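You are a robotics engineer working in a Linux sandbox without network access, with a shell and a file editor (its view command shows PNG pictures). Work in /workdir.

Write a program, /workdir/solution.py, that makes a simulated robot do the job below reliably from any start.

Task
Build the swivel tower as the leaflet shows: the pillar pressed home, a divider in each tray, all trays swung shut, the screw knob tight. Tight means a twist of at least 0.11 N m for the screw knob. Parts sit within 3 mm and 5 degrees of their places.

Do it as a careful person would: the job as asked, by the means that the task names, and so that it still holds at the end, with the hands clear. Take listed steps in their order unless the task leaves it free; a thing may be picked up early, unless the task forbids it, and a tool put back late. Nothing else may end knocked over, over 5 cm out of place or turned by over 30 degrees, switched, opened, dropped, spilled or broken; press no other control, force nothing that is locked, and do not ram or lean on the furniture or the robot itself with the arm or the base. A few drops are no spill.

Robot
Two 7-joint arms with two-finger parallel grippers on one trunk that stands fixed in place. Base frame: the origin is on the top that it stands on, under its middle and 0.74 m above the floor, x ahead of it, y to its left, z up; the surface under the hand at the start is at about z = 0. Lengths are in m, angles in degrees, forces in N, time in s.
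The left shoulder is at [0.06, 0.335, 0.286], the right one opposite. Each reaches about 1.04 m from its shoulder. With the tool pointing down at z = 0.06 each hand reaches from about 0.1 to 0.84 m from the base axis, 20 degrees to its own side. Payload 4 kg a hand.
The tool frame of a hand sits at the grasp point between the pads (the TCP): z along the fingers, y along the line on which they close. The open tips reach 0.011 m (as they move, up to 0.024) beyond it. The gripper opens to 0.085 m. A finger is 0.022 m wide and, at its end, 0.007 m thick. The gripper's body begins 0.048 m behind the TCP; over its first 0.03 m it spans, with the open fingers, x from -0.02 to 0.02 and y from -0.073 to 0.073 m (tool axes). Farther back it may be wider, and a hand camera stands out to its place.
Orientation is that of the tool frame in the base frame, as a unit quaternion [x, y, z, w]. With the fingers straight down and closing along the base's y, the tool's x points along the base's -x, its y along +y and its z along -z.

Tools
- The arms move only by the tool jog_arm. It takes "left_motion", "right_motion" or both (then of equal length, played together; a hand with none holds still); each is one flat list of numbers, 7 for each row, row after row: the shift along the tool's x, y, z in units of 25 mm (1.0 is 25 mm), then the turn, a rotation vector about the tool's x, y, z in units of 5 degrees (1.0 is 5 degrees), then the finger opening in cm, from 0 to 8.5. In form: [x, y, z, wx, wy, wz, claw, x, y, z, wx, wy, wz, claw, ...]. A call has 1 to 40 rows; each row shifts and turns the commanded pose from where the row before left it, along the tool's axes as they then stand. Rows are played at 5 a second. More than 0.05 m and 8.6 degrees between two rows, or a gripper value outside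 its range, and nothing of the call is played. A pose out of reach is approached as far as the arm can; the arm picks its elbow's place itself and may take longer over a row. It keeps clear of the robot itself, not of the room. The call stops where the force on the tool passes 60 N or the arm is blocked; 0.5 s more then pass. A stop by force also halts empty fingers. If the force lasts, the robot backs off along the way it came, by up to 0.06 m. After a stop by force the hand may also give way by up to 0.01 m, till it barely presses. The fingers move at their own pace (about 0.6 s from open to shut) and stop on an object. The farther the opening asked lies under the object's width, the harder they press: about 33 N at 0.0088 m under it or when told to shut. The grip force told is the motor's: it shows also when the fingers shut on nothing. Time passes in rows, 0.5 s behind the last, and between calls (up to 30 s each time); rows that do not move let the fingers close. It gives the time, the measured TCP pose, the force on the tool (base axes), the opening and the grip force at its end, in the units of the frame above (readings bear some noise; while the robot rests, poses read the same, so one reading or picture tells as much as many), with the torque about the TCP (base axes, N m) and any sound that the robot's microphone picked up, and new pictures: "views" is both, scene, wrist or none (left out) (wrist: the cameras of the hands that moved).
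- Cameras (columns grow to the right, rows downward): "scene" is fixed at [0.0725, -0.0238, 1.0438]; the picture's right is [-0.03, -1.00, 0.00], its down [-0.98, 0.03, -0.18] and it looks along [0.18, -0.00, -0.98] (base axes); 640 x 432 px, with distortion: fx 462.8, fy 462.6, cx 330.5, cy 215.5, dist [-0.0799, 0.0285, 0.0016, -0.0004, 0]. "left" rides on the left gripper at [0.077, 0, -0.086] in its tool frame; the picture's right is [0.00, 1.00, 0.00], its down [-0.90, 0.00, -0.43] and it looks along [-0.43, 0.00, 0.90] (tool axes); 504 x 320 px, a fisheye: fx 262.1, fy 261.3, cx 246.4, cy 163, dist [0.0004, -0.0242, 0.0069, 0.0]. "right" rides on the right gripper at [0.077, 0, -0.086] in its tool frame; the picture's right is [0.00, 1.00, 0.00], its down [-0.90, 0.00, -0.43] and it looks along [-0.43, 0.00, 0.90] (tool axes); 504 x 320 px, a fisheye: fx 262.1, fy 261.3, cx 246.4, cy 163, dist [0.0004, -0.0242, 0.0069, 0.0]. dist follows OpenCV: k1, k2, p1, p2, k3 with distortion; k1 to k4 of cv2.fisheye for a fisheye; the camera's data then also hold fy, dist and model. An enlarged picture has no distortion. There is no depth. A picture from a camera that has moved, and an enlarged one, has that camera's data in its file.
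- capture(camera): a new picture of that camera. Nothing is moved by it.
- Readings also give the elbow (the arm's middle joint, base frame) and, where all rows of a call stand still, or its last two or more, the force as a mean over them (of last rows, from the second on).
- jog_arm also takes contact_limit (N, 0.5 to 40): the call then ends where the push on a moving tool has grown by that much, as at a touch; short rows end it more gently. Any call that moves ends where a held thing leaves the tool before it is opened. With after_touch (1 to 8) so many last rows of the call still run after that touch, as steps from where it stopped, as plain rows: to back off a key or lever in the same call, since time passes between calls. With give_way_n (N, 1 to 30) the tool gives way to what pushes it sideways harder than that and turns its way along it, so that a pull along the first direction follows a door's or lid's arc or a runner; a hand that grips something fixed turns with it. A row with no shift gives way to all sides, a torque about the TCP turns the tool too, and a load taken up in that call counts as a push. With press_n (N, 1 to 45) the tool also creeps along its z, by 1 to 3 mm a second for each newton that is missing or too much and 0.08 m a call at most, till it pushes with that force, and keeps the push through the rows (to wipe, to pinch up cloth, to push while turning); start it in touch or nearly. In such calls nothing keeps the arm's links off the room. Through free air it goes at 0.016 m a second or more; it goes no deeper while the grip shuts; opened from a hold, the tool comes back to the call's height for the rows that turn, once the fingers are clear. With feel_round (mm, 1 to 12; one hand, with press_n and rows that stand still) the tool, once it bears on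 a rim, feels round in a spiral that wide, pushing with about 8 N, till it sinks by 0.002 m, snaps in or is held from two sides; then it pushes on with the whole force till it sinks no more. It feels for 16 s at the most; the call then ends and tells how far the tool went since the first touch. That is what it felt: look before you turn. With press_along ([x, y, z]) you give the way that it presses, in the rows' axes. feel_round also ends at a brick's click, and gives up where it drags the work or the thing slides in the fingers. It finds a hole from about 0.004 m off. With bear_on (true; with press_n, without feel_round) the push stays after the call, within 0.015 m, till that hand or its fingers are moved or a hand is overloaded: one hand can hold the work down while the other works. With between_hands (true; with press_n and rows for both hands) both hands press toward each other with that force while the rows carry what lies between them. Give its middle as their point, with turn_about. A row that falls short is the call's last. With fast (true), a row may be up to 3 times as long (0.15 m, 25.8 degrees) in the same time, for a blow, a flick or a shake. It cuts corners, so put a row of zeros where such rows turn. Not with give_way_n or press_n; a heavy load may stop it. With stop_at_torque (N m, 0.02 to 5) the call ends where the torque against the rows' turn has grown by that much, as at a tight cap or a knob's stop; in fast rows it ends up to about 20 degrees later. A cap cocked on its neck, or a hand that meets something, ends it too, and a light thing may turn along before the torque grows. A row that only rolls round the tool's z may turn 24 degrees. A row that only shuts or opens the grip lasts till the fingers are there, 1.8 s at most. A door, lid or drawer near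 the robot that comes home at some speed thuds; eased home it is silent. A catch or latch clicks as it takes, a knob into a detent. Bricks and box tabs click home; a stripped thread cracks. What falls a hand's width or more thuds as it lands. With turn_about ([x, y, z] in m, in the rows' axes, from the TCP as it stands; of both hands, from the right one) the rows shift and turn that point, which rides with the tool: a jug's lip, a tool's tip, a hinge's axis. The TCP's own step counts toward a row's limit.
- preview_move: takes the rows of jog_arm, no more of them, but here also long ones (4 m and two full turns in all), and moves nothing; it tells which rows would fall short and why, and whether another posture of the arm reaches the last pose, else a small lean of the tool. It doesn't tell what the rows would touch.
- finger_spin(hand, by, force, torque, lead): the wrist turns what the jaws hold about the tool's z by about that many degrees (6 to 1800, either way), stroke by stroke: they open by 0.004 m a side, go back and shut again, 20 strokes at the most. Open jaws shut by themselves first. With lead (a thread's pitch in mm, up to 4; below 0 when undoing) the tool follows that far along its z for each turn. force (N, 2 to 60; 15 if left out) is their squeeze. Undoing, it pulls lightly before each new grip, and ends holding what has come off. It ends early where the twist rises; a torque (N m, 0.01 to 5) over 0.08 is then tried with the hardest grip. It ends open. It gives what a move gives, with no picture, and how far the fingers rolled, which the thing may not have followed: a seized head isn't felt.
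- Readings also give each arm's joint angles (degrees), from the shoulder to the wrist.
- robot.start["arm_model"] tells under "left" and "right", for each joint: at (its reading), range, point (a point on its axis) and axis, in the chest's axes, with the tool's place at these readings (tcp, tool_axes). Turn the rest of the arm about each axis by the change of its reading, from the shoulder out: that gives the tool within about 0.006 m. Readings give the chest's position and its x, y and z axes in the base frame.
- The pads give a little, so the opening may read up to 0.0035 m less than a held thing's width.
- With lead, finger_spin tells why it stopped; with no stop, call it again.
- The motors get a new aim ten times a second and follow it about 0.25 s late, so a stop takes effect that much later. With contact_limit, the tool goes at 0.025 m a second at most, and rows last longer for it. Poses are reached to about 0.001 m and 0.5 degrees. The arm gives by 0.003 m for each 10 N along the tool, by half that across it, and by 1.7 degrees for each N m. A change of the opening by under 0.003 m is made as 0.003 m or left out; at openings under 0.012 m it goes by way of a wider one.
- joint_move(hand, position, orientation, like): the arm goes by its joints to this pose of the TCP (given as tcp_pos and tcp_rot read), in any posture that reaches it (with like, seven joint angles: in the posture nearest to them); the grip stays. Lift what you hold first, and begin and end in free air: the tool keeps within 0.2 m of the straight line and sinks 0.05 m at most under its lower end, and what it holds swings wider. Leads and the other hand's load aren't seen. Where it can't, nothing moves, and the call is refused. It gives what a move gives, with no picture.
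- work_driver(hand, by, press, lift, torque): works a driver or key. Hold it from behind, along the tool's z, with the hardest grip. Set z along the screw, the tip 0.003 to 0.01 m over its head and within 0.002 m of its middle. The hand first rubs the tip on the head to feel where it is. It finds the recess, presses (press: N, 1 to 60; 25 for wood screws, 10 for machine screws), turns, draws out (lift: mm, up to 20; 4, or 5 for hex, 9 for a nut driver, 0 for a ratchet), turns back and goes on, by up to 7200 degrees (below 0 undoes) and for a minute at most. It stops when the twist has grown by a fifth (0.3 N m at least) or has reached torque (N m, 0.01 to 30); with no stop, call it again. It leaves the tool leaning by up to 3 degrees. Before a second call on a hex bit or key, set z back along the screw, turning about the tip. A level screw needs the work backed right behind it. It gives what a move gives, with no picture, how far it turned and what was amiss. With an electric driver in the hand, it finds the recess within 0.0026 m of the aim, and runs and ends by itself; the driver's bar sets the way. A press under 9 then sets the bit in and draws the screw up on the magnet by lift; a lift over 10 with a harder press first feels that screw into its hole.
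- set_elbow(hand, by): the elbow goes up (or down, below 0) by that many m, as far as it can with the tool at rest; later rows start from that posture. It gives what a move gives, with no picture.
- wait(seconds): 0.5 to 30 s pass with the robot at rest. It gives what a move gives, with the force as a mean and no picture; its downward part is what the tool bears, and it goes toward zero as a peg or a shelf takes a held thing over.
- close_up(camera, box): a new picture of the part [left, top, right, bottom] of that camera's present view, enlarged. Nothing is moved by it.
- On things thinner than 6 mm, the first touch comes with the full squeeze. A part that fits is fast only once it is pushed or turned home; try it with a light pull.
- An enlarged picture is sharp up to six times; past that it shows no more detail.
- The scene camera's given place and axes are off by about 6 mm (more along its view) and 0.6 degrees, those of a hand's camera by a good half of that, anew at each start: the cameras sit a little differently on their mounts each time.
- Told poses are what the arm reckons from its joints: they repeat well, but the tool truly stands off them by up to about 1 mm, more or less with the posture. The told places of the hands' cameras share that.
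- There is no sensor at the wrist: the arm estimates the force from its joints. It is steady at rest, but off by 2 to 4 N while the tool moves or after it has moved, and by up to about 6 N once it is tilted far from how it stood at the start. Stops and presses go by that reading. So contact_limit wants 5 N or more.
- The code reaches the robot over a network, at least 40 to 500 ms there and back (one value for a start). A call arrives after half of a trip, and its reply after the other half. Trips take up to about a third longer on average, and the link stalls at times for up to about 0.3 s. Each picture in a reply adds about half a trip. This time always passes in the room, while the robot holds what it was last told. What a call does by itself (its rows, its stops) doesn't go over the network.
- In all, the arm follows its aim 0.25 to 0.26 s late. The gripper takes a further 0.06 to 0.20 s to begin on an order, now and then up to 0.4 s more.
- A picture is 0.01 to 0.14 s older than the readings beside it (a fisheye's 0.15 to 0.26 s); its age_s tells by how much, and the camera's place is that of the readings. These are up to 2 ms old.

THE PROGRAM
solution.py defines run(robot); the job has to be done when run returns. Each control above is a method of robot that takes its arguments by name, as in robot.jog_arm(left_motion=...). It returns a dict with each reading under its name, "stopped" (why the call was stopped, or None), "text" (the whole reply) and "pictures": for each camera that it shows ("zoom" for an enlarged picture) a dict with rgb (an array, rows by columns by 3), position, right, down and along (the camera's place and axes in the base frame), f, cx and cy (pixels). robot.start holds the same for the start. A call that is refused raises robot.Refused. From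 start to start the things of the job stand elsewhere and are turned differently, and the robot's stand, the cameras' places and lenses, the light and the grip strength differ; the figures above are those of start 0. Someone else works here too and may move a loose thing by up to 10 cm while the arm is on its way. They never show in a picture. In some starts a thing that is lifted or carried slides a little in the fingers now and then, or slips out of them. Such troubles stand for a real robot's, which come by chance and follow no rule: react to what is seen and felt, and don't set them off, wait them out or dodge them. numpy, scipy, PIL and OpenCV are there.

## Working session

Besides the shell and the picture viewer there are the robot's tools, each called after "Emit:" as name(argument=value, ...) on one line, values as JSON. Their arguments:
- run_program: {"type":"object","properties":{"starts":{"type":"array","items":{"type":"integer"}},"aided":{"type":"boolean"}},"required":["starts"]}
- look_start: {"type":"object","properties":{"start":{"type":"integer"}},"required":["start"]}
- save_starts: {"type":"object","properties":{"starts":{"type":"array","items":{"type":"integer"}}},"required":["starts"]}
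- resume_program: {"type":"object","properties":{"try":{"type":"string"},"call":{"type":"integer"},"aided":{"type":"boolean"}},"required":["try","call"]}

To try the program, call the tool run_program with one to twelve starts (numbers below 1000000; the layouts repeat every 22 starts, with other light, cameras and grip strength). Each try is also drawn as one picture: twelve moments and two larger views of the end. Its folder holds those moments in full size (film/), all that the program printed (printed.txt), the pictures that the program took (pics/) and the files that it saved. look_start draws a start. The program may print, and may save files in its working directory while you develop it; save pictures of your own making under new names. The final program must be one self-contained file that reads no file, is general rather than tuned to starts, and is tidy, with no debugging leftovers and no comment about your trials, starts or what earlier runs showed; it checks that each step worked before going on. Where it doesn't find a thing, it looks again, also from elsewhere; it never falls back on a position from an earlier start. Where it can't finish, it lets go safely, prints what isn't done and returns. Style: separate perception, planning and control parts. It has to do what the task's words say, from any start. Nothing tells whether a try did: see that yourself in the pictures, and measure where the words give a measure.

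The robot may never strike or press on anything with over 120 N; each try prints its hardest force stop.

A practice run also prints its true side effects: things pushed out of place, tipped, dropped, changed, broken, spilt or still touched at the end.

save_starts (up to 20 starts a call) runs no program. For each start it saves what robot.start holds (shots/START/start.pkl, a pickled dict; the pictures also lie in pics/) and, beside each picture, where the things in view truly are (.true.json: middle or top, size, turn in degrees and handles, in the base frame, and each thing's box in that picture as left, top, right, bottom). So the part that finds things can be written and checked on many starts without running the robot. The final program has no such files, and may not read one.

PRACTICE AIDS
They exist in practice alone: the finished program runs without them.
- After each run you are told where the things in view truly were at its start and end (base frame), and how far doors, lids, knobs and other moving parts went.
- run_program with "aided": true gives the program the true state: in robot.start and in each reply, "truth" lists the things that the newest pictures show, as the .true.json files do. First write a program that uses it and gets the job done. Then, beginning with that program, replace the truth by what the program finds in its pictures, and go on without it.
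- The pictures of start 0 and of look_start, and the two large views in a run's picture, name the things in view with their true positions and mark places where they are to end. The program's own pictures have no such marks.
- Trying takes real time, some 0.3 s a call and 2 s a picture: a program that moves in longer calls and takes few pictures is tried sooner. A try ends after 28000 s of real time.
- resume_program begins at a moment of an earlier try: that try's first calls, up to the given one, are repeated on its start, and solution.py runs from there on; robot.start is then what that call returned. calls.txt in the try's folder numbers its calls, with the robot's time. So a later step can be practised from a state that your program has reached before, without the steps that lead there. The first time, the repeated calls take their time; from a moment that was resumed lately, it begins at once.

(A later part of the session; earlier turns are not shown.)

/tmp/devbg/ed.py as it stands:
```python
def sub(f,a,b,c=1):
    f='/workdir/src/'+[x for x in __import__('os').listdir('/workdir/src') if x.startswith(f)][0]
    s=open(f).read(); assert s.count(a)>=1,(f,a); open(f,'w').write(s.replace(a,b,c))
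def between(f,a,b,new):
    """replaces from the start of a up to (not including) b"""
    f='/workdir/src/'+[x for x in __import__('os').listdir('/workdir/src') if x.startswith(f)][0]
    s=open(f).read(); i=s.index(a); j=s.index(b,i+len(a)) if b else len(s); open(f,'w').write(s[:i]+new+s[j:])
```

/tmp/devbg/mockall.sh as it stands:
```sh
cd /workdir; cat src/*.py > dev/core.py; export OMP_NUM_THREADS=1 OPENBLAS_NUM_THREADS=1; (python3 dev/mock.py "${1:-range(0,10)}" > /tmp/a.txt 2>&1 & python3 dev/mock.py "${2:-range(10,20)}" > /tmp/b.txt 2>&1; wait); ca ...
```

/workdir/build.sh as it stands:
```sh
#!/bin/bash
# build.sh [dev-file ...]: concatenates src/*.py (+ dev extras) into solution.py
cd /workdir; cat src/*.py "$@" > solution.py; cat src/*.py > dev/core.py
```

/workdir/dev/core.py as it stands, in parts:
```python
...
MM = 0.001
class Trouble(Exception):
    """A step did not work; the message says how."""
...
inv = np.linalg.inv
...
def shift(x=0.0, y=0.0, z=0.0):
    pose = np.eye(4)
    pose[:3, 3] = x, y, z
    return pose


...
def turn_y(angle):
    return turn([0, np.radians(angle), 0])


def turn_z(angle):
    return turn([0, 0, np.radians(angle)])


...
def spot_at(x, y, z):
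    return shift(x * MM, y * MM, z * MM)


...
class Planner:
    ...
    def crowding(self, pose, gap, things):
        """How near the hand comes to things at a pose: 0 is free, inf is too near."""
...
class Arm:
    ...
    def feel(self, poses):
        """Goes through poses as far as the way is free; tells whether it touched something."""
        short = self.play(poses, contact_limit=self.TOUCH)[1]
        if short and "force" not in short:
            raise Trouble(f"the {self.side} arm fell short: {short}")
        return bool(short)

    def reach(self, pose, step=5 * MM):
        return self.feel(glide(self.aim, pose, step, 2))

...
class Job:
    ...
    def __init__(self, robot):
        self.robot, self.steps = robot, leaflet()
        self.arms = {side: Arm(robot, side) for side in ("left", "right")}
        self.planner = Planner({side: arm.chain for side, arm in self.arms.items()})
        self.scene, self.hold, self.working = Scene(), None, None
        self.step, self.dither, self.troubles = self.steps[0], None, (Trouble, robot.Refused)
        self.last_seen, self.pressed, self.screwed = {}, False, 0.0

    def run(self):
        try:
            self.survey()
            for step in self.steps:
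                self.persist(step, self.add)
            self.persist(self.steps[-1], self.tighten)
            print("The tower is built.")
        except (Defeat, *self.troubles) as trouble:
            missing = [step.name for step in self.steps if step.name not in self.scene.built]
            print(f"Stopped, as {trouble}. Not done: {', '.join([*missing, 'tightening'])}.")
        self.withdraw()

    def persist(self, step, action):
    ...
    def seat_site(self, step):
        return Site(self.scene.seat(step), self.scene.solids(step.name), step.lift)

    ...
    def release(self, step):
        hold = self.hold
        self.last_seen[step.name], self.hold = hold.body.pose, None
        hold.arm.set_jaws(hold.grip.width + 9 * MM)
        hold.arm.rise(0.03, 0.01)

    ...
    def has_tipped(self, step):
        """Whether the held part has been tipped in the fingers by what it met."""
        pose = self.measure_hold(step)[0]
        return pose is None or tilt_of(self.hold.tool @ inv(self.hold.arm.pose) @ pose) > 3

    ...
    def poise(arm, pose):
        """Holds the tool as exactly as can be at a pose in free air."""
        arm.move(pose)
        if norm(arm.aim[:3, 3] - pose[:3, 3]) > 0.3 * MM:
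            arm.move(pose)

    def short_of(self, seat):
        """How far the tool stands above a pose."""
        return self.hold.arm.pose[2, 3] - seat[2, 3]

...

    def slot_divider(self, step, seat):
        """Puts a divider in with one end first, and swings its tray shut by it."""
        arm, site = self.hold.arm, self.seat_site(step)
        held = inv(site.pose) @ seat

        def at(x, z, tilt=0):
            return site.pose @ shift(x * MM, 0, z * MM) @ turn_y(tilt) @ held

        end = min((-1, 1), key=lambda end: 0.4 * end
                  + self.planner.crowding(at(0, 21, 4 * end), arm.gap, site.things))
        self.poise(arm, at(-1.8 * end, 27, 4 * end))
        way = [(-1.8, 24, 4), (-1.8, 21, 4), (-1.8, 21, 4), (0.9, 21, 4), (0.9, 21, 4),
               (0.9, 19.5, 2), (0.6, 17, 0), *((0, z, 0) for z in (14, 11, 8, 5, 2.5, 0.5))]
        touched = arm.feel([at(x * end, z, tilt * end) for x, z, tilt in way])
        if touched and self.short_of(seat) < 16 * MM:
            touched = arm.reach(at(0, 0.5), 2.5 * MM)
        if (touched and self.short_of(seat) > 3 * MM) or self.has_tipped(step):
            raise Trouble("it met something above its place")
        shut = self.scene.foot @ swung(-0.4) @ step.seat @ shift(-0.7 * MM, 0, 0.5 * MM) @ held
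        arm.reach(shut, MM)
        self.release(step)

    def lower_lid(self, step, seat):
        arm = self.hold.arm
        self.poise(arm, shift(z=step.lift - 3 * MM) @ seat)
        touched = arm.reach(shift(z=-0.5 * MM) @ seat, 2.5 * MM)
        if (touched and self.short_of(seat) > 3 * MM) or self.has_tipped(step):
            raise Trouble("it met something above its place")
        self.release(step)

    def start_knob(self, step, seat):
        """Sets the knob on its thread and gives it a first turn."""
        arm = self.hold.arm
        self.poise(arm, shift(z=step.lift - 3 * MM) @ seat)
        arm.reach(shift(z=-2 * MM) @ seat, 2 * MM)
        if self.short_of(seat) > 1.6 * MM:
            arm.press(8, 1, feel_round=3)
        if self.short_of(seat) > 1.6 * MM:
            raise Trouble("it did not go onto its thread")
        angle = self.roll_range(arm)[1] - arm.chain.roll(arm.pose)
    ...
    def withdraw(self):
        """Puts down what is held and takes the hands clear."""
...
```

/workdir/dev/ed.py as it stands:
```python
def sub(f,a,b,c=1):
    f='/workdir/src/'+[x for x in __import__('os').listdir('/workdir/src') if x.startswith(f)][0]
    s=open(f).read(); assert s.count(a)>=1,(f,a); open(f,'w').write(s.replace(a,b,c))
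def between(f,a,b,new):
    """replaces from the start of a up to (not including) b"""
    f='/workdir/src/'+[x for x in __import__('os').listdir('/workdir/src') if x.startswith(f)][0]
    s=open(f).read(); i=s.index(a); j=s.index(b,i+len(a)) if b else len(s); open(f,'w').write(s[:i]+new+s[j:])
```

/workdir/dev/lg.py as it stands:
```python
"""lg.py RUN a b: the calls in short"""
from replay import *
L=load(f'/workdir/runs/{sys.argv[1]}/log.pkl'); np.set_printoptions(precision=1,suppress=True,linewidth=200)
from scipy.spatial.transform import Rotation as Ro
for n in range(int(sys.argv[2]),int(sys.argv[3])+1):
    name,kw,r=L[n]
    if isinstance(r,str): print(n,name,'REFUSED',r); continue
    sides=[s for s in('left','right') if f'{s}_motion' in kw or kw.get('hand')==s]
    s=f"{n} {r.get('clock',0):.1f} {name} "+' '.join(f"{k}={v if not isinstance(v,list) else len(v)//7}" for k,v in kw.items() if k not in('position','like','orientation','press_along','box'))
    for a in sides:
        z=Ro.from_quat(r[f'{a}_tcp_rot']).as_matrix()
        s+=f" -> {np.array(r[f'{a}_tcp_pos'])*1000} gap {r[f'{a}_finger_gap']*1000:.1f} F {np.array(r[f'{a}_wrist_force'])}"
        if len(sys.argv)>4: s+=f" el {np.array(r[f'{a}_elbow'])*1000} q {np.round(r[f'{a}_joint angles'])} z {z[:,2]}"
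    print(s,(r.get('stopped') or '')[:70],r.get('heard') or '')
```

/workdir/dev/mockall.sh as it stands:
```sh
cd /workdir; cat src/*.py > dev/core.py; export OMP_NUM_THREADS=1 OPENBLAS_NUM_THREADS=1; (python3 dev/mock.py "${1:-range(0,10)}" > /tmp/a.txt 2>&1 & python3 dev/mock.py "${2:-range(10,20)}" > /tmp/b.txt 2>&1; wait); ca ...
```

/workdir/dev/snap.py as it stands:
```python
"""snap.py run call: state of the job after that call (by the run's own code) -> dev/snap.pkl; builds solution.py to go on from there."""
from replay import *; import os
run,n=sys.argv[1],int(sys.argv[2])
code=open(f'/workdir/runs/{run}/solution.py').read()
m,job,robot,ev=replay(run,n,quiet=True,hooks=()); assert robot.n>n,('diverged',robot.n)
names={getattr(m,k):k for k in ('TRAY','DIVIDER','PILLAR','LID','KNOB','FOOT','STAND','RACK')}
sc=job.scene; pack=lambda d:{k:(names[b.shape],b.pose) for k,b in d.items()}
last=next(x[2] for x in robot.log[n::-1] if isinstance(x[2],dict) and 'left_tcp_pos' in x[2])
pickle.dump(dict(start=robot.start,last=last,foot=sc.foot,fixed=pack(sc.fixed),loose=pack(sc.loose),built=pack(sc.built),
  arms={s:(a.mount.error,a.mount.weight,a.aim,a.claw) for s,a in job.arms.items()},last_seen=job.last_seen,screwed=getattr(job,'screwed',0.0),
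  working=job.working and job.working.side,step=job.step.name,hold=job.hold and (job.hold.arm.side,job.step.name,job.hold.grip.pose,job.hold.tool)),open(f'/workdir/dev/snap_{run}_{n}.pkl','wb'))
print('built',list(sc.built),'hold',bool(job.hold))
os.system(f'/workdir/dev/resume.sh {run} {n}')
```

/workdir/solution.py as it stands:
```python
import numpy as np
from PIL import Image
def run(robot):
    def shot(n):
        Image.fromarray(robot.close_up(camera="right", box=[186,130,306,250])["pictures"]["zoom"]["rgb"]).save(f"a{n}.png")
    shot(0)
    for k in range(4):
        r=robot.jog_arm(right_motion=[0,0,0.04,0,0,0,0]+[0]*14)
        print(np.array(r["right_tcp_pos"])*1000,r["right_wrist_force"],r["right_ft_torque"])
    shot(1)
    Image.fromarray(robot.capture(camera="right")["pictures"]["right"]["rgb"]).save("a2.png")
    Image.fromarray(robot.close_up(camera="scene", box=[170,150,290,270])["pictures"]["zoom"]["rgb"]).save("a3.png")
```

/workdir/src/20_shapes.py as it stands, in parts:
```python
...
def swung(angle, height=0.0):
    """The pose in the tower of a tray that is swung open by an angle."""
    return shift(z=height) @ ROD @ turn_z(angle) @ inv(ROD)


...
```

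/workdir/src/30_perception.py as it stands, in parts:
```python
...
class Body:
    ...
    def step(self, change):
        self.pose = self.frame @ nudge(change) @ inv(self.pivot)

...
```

```bash
cd /workdir/dev; cat > e1.py <<'E'
from ed import *
between('60','    def slot_divider','    def lower_lid','''    def slot_divider(self, step, seat):
        """Puts a divider in with one end first, and swings its tray shut by it."""
        arm, site = self.hold.arm, self.seat_site(step)
        held = inv(site.pose) @ seat

        def at(x, z, tilt=0):
            return site.pose @ spot_at(x, 0, z) @ turn_y(tilt) @ held

        end = min((-1, 1), key=lambda end: 0.4 * end
                  + self.planner.crowding(at(0, 21, 4 * end), arm.gap, site.things))
        self.poise(arm, at(-1.8 * end, 27, 4 * end))
        way = [(-1.8, 24, 4), (-1.8, 21, 4), (-1.8, 21, 4), (0.9, 21, 4), (0.9, 21, 4),
               (0.9, 19.5, 2), (0.6, 17, 0), *((0, z, 0) for z in (14, 11, 8, 5, 2.5, 0.5))]
        touched = arm.feel([at(x * end, z, tilt * end) for x, z, tilt in way])
        opened = self.find_grooves(site.pose, held) if touched else 0
        if self.has_tipped(step):
            raise Trouble("it met something above its place")
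        shut = self.scene.foot @ swung(-0.4) @ step.seat @ spot_at(-0.7 - 0.9 * opened, 0, 0.5)
        arm.reach(shut @ held, MM)
        self.release(step)

    def find_grooves(self, place, held):
        """Tries a divider that stopped in its tray a little turned and aside, till it sinks.

        Gives the angle by which the tray has proved to be farther open than was thought.
        """
        arm, seat = self.hold.arm, place @ held
        if self.short_of(seat) < 16 * MM:
            arm.reach(shift(z=0.5 * MM) @ seat, 2.5 * MM)
        tries, yaw = [(0, 2), (0, -2), (1.2, 0), (-1.2, 0), (0, 3.6)], 0
        while self.short_of(seat) > 3 * MM:
            if not tries or self.short_of(seat) > 16 * MM:
                raise Trouble("it met something above its place")
            y, yaw = tries.pop(0)
            arm.feel([place @ spot_at(0, y, z) @ turn_z(yaw) @ held
                      for z in (16, 16, 14, 12, 9, 6, 3, 0.5, 0.5)])
        return max(yaw, 0)

''')
sub('60','def find_grooves(self, place, held)','def find_grooves(self, site, held)')
sub('60','arm, seat = self.hold.arm, place @ held','arm, seat = self.hold.arm, site.pose @ held')
sub('60','arm.feel([place @ spot_at(0, y, z)','arm.feel([site.pose @ spot_at(0, y, z)')
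sub('60','self.find_grooves(site.pose, held)','self.find_grooves(site, held)')
E
PYTHONPATH=. python3 e1.py; cd ..; ./build.sh; cd dev; OMP_NUM_THREADS=1 python3 lg.py 024_start41 50 78; OMP_NUM_THREADS=1 python3 snap.py 024_start41 55
```

```text
50 88.0 jog_arm right_motion=4 -> [266.3 250.7  80.8] gap 14.0 F [-0.9  0.5  0.5]  
51 89.7 jog_arm right_motion=5 -> [266.7 251.1 197.1] gap 14.0 F [1.4 0.4 0.3]  
52 0.0 close_up camera=right  
53 91.5 jog_arm left_motion=2 -> [417.6 459.9 319.4] gap 24.8 F [ 0.8 -1.3  1.7]  
54 93.7 jog_arm right_motion=8 -> [460.2  66.5 103.4] gap 14.0 F [0.  0.3 1.6]  
55 0.0 close_up camera=right  
56 95.0 jog_arm right_motion=2 -> [462.3  68.2  65.2] gap 14.0 F [ 0.1 -0.9  1. ]  
57 96.6 jog_arm right_motion=5 contact_limit=7 -> [463.3  67.9  42.6] gap 14.0 F [0.6 0.7 1.9]  
58 97.6 jog_arm right_motion=1 -> [463.2  67.3  43.7] gap 3.2 F [ 0.4 -0.1  2.8]  
59 99.0 jog_arm right_motion=4 contact_limit=7 -> [462.9  67.8  59.6] gap 3.2 F [-0.7  2.1 -0.3]  
60 100.2 jog_arm right_motion=3 -> [463.3  67.4  89.6] gap 3.2 F [ 0.1  2.  -0.5]  
61 102.7 jog_arm right_motion=8 -> [300.9 259.3 213.8] gap 3.2 F [1.2 1.2 0.4]  
62 0.0 capture camera=right  
63 104.9 jog_arm right_motion=6 -> [268.8 217.9  85.1] gap 3.2 F [1.5 1.  0.8]  
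64 0.0 close_up camera=right  
65 106.9 jog_arm right_motion=2 -> [268.1 218.4  80.1] gap 3.2 F [0.4 0.4 0.4]  
66 109.9 jog_arm right_motion=13 contact_limit=7 -> [268.4 218.5  66.1] gap 3.2 F [-0.3  0.5  0.8] stopped in row 12 (right hand): the force on the tool changed by as mu 
67 111.3 jog_arm right_motion=5 contact_limit=7 -> [268.5 218.1  66.1] gap 3.2 F [-0.1  0.1  0.3] stopped in row 4 (right hand): the force on the tool changed by as muc 
68 112.3 jog_arm right_motion=2 -> [268.6 218.3  66.1] gap 3.2 F [0.1 0.2 0.2]  
69 114.1 jog_arm right_motion=6 contact_limit=7 -> [268.5 218.5  96.4] gap 3.2 F [ 0.3 -0.3 -1.2]  
70 116.1 jog_arm right_motion=7 -> [268.9 218.4 212.8] gap 3.2 F [-0.6  0.3  0. ]  
71 117.4 jog_arm right_motion=3 -> [303.1 260.2 214.3] gap 3.2 F [0.5 0.3 0.2]  
72 0.0 capture camera=right  
73 119.6 jog_arm right_motion=6 -> [265.9 216.5  84.4] gap 3.2 F [-0.4  1.5 -0.2]  
74 0.0 close_up camera=right  
75 121.7 jog_arm right_motion=2 -> [267.2 218.   80.2] gap 3.2 F [0.3 1.4 0.1]  
76 124.6 jog_arm right_motion=13 contact_limit=7 -> [267.1 218.2  66.1] gap 3.2 F [0.9 0.6 0.6] stopped in row 12 (right hand): the force on the tool changed by as mu 
77 125.9 jog_arm right_motion=5 contact_limit=7 -> [267.2 218.   65.9] gap 3.2 F [0.8 0.1 0.8] stopped in row 4 (right hand): the force on the tool changed by as muc 
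78 126.9 jog_arm right_motion=2 -> [267.2 218.1  65.9] gap 3.2 F [0.9 0.2 0.6]  
built ['pillar', 'blue tray'] hold False
```

```bash
cd /workdir; echo "LIMIT = 45" >> solution.py; tail -5 solution.py
```

```text
    job.run()
def run(robot):
    _go(_job(robot))
SNAP = '/workdir/dev/snap_024_start41_55.pkl'
LIMIT = 45
```

Emit:
resume_program(try="024_start41", call=55)

```text
start 41: the program crashed; ended at 140 s after 32 calls; force stops 0; side effects: tower green is still touched; picture: runs/026_start41/film.png
truly, at the start (base frame, m): tower foot middle [0.296, 0.211, 0.076], turned -177.0 degrees; blue round tray middle [0.143, 0.047, 0.012], turned 134.0 degrees; white divider middle [0.48, 0.067, 0.018], turned 0.0 degrees; green round tray middle [0.282, 0.53, 0.012], turned -86.0 degrees; white divider middle [0.48, 0.041, 0.018], turned 0.0 degrees; yellow round tray middle [0.319, 0.041, 0.012], turned -104.0 degrees; white divider middle [0.48, 0.015, 0.018], turned 0.0 degrees; orange round tray middle [0.213, 0.361, 0.012], turned -89.0 degrees; white divider middle [0.48, -0.011, 0.018], turned 0.0 degrees; red round tray middle [0.47, 0.414, 0.012], turned 169.0 degrees; white divider middle [0.48, -0.037, 0.018], turned 0.0 degrees; tower lid middle [0.436, 0.257, 0.012], turned -91.0 degrees; white pillar middle [0.475, 0.17, 0.068], turned -90.0 degrees; screw knob middle [0.599, -0.067, 0.011], turned 85.0 degrees; jute twine reel middle [0.395, 0.515, 0.022], turned -90.0 degrees; sloping panel middle [0.355, -0.137, 0.043], turned -90.0 degrees
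truly, at the end (base frame, m): tower foot middle [0.296, 0.21, 0.076], turned -178.0 degrees; blue round tray middle [0.29, 0.212, 0.027], turned -178.0 degrees; white divider middle [0.289, 0.218, 0.028], turned 1.0 degrees; green round tray middle [0.37, 0.213, 0.19], turned -175.0 degrees; white divider middle [0.48, 0.041, 0.018], turned 0.0 degrees; yellow round tray middle [0.319, 0.041, 0.012], turned -104.0 degrees; white divider middle [0.48, 0.015, 0.018], turned 0.0 degrees; orange round tray middle [0.213, 0.361, 0.012], turned -89.0 degrees; white divider middle [0.48, -0.011, 0.018], turned 0.0 degrees; red round tray middle [0.47, 0.414, 0.012], turned 169.0 degrees; white divider middle [0.48, -0.037, 0.018], turned 0.0 degrees; tower lid middle [0.436, 0.257, 0.012], turned -91.0 degrees; white pillar middle [0.339, 0.221, 0.08], turned -88.0 degrees; screw knob middle [0.599, -0.067, 0.011], turned 85.0 degrees; sloping panel middle [0.355, -0.205, 0.043], turned -90.0 degrees; sloping panel middle [0.355, -0.171, 0.043], turned -90.0 degrees
Traceback (most recent call last):
  File "solution.py", line 2986, in run
    _go(_job(robot))
    ~~~^^^^^^^^^^^^^
  File "solution.py", line 2984, in _go
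    job.run()
    ~~~~~~~^^
  File "solution.py", line 2290, in run
    self.persist(step, self.add)
    ~~~~~~~~~~~~^^^^^^^^^^^^^^^^
  File "solution.py", line 2303, in persist
    return action(step)
  File "solution.py", line 2980, in <lambda>
    add = job.add; job.add = lambda step: None if step.name in sc.built else add(step)
                                                                             ~~~^^^^^^
  File "solution.py", line 2317, in add
    self.fit(step, self.align(step) @ spot_at(*next(self.dither), 0))
                   ~~~~~~~~~~^^^^^^
  File "solution.py", line 2689, in align
    overview = self.sight_tower(step)
  File "solution.py", line 2669, in sight_tower
    self.watch(arm, high, scene.tower())
    ~~~~~~~~~~^^^^^^^^^^^^^^^^^^^^^^^^^^
  File "solution.py", line 2511, in watch
    self.travel(arm, *spots[:3], pose)
    ~~~~~~~~~~~^^^^^^^^^^^^^^^^^^^^^^^
  File "solution.py", line 2481, in travel
    self.take(arm, route)
    ~~~~~~~~~^^^^^^^^^^^^
  File "solution.py", line 2474, in take
    arm.take(route)
    ~~~~~~~~^^^^^^^
  File "solution.py", line 2154, in take
    self.follow(way)
    ~~~~~~~~~~~^^^^^
  File "solution.py", line 2146, in follow
    short = self.play([*poses, poses[-1]])[1]
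            ~~~~~~~~~^^^^^^^^^^^^^^^^^^^^^
  File "solution.py", line 2131, in play
    reply = self.robot.jog_arm(**{f"{self.side}_motion": self.rows(part)}, **options)
  File "solution.py", line 2954, in call
    if reply["clock"] - s._t0 > LIMIT: raise RuntimeError("dev time limit")
                                       ^^^^^^^^^^^^^^^^^^^^^^^^^^^^^^^^^^^^
RuntimeError: dev time limit
```

```bash
cd /workdir/dev; cat ../runs/026_start41/printed.txt; OMP_NUM_THREADS=1 python3 lg.py 026_start41 1 20
```

```text
Traceback (most recent call last):
  File "solution.py", line 2986, in run
    _go(_job(robot))
    ~~~^^^^^^^^^^^^^
  File "solution.py", line 2984, in _go
    job.run()
    ~~~~~~~^^
  File "solution.py", line 2290, in run
    self.persist(step, self.add)
    ~~~~~~~~~~~~^^^^^^^^^^^^^^^^
  File "solution.py", line 2303, in persist
    return action(step)
  File "solution.py", line 2980, in <lambda>
    add = job.add; job.add = lambda step: None if step.name in sc.built else add(step)
                                                                             ~~~^^^^^^
  File "solution.py", line 2317, in add
    self.fit(step, self.align(step) @ spot_at(*next(self.dither), 0))
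                   ~~~~~~~~~~^^^^^^
  File "solution.py", line 2689, in align
    overview = self.sight_tower(step)
  File "solution.py", line 2669, in sight_tower
    self.watch(arm, high, scene.tower())
    ~~~~~~~~~~^^^^^^^^^^^^^^^^^^^^^^^^^^
  File "solution.py", line 2511, in watch
    self.travel(arm, *spots[:3], pose)
    ~~~~~~~~~~~^^^^^^^^^^^^^^^^^^^^^^^
  File "solution.py", line 2481, in travel
    self.take(arm, route)
    ~~~~~~~~~^^^^^^^^^^^^
  File "solution.py", line 2474, in take
    arm.take(route)
    ~~~~~~~~^^^^^^^
  File "solution.py", line 2154, in take
    self.follow(way)
    ~~~~~~~~~~~^^^^^
  File "solution.py", line 2146, in follow
    short = self.play([*poses, poses[-1]])[1]
            ~~~~~~~~~^^^^^^^^^^^^^^^^^^^^^
  File "solution.py", line 2131, in play
    reply = self.robot.jog_arm(**{f"{self.side}_motion": self.rows(part)}, **options)
  File "solution.py", line 2954, in call
    if reply["clock"] - s._t0 > LIMIT: raise RuntimeError("dev time limit")
                                       ^^^^^^^^^^^^^^^^^^^^^^^^^^^^^^^^^^^^
RuntimeError: dev time limit
1 95.1 jog_arm left_motion=2 -> [417.5 460.1 319.5] gap 24.8 F [ 0.7 -1.8  2.7]  
2 96.1 jog_arm right_motion=2 -> [462.3  68.  103.6] gap 14.0 F [-0.2  0.5  1. ]  
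3 0.0 close_up camera=right  
4 97.4 jog_arm right_motion=2 -> [462.4  67.4  65.1] gap 14.0 F [ 0.1 -0.5  0.9]  
5 99.0 jog_arm right_motion=5 contact_limit=7 -> [462.3  67.5  42.9] gap 14.0 F [-0.2  2.1  0.8]  
6 100.2 jog_arm right_motion=1 -> [462.4  67.4  43.1] gap 3.2 F [-0.2  1.6  0.9]  
7 101.6 jog_arm right_motion=4 contact_limit=7 -> [462.3  67.4  59.9] gap 3.2 F [-0.1  1.7 -1.7]  
8 102.8 jog_arm right_motion=3 -> [462.1  67.9  89.8] gap 3.2 F [ 1.2  0.6 -0.6]  
9 105.8 jog_arm right_motion=8 -> [301.9 258.7 214. ] gap 3.2 F [0.5 0.7 0.6]  
10 0.0 capture camera=right  
11 108.7 jog_arm right_motion=6 -> [268.9 218.1  86.2] gap 3.2 F [ 0.8  1.2 -0.3]  
12 0.0 close_up camera=right  
13 110.5 jog_arm right_motion=2 -> [266.9 218.4  80.7] gap 3.2 F [-0.1  0.  -0.1]  
14 111.5 jog_arm right_motion=2 -> [267.  218.3  80.7] gap 3.2 F [-0.2  0.  -0.2]  
15 114.5 jog_arm right_motion=13 contact_limit=7 -> [268.6 218.6  65.3] gap 3.2 F [ 0.5 -0.4  1. ] stopped in row 12 (right hand): the force on the tool changed by as mu 
16 115.8 jog_arm right_motion=4 contact_limit=7 -> [268.5 218.9  64.9] gap 3.2 F [-0.1 -0.5  0.5] stopped in row 4 (right hand): the force on the tool changed by as muc 
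17 118.3 jog_arm right_motion=9 contact_limit=7 -> [268.2 217.3  55.2] gap 3.2 F [0.6 0.6 1.5]  
18 0.0 close_up camera=right  
19 120.3 jog_arm right_motion=4 contact_limit=7 -> [271.8 218.4  55.2] gap 3.2 F [-0.1 -0.6  0.4]  
20 121.3 jog_arm right_motion=1 -> [271.5 218.4  55. ] gap 12.0 F [-0.2 -0.8  0.5]  
```

```bash
cd /workdir/dev; cat > e1.py <<'E'
from ed import *
sub('60','''        self.step, self.dither, self.troubles = self.steps[0], None, (Trouble, robot.Refused)
''','''        self.step, self.dither = self.steps[0], None
        self.troubles = (Trouble, robot.Refused, np.linalg.LinAlgError, cv2.error)
''')
sub('60','''        except (Defeat, *self.troubles) as trouble:
            missing = [step.name for step in self.steps if step.name not in self.scene.built]
            print(f"Stopped, as {trouble}. Not done: {', '.join([*missing, 'tightening'])}.")
        self.withdraw()
''','''        except Exception as error:    # whatever it is, the hands must let go safely
            missing = [step.name for step in self.steps if step.name not in self.scene.built]
            print(f"Stopped: {error!r}. Not done: {', '.join([*missing, 'tightening'])}.")
        self.withdraw()
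''')
E
PYTHONPATH=. python3 e1.py; cd ..; ./build.sh; time bash dev/mockall.sh
```

```text
0 piR0 blL0 dL1 grL2 dL1 yeL0 dL1 orL1 dR1 reR0 dR0 liR0 knR1 | T331 c21 sw77 e2 g124
1 piR0 blL1> blL0 dL1 grR1 dL1 yeL0 dL1 orR0 dR1 reR0 dR0 liR0 knL0 | T375 c30 sw119 e3 g70
2 piR0 blL1 dL1 grR1 dL1 yeL0 dL1 orR0 dR1 reR0 dR0 liR0 knR0 | T347 c11 sw76 e2 g78
3 piL0 blL1 dL2 grL1> grL2 dL1 yeL0 dL1 orL1 dR1 reR0 dR0 liR0 knR1 | T418 c63 sw118 e7 g117
4 piL0 blL2 dL2 grR2 dL2 yeL1 dL3 orL1 dR1 reR0 dR0 liL0 knL0 | T350 c10 sw138 e2 g60
5 piL0 blL1 dL1 grR1 dL1 yeL0 dL1 orR0 dR1 reR0 dR0 liR0 knR0 | T333 c9 sw66 e2 g59
6 piL0 blR0 dR2 grL4 dR2 yeR0 dR2 orL3> orL0 dL1 reL0 dR0 liL0 knR2> knL0 | T410 c33 sw79 e4 g32
7 piL0 blL1 dR3 grR0 dR3 yeL0 dR2 orR0 dR1 reL0 dR0 liR0 knL0 | T361 c10 sw118 e4 g42
8 piL0 blL2 dL1 grR1 dL1 yeR1 dL1 orR0 dR1 reL0 dR0 liL0 knR2> knR0 | T385 c16 sw84 e2 g21
9 piR1 blR3 dR3 grR1 dR3 yeR2 dR3 orL1 dR1 reR0 dR0 liR0 knR1> knL0 | T368 c18 sw68 e3 g117
10 piL0 blL1> blL1 dL1 grR2 dL1 yeL0 dL2 orR0 dR1 reR0 dR0 liR0 knL3 | T360 c21 sw119 e1 g21
11 piR0 blR1 dR6 grL1> grR1 dR6 yeR0 dR6 orL3 dR1 reL1 dL1 liL1 knR0 | T383 c29 sw117 e3 g23
12 piL0 blL2 dL1 grR1 dL1 yeL0 dL1 orR0 dR1 reR0 dR0 liL0 knL0 | T363 c11 sw90 e3 g68
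13 piL0 blL3 dL3 grL0 dL3 yeL3 dL3 orL0 dL1 reL0 dL0 liL1 knL0 | T315 c10 sw79 e1 g129
14 piL0 blL1 dR3 grR0 dR3 yeL0 dR2 orR0 dR1 reL0 dR0 liL0 knL1> knL0 | T378 c20 sw77 e3 g74
15 piR0 blR1 dR2 grL2 dR2 yeR0 dR1 orL2 dR1 reL0 dR0 liR0 knR1 | T342 c14 sw76 e1 g55
16 piR0 blL2 dR5 grL1 dR4 yeR2 dR3 orL0 dR1 reR1 dR0 liL0 knR1 | T389 c12 sw137 e3 g72
17 piL0 blR1 dR2 grL2 dR2 yeR0 dR2 orL1 dL1 reL0 dL0 liL0 knR1 | T310 c8 sw59 e0 g94
18 piR0 blL4 dL2 grR2 dL2 yeL0 dL2 orR0 dR1 reR0 dR0 liL0 knR1 | T367 c12 sw70 e3 g30
19 piL0 blR0 dR2 grL3 dR2 yeR0 dR2 orR2 dR1 reL0 dR0 liL0 knR0 | T322 c9 sw75 e0 g26
real	3m42.025s
user	6m5.641s
sys	0m0.142s
```

```bash
cd /workdir; ./build.sh dev/rec.py; cp -r src dev/src_base2
```

```text
(no output)
```

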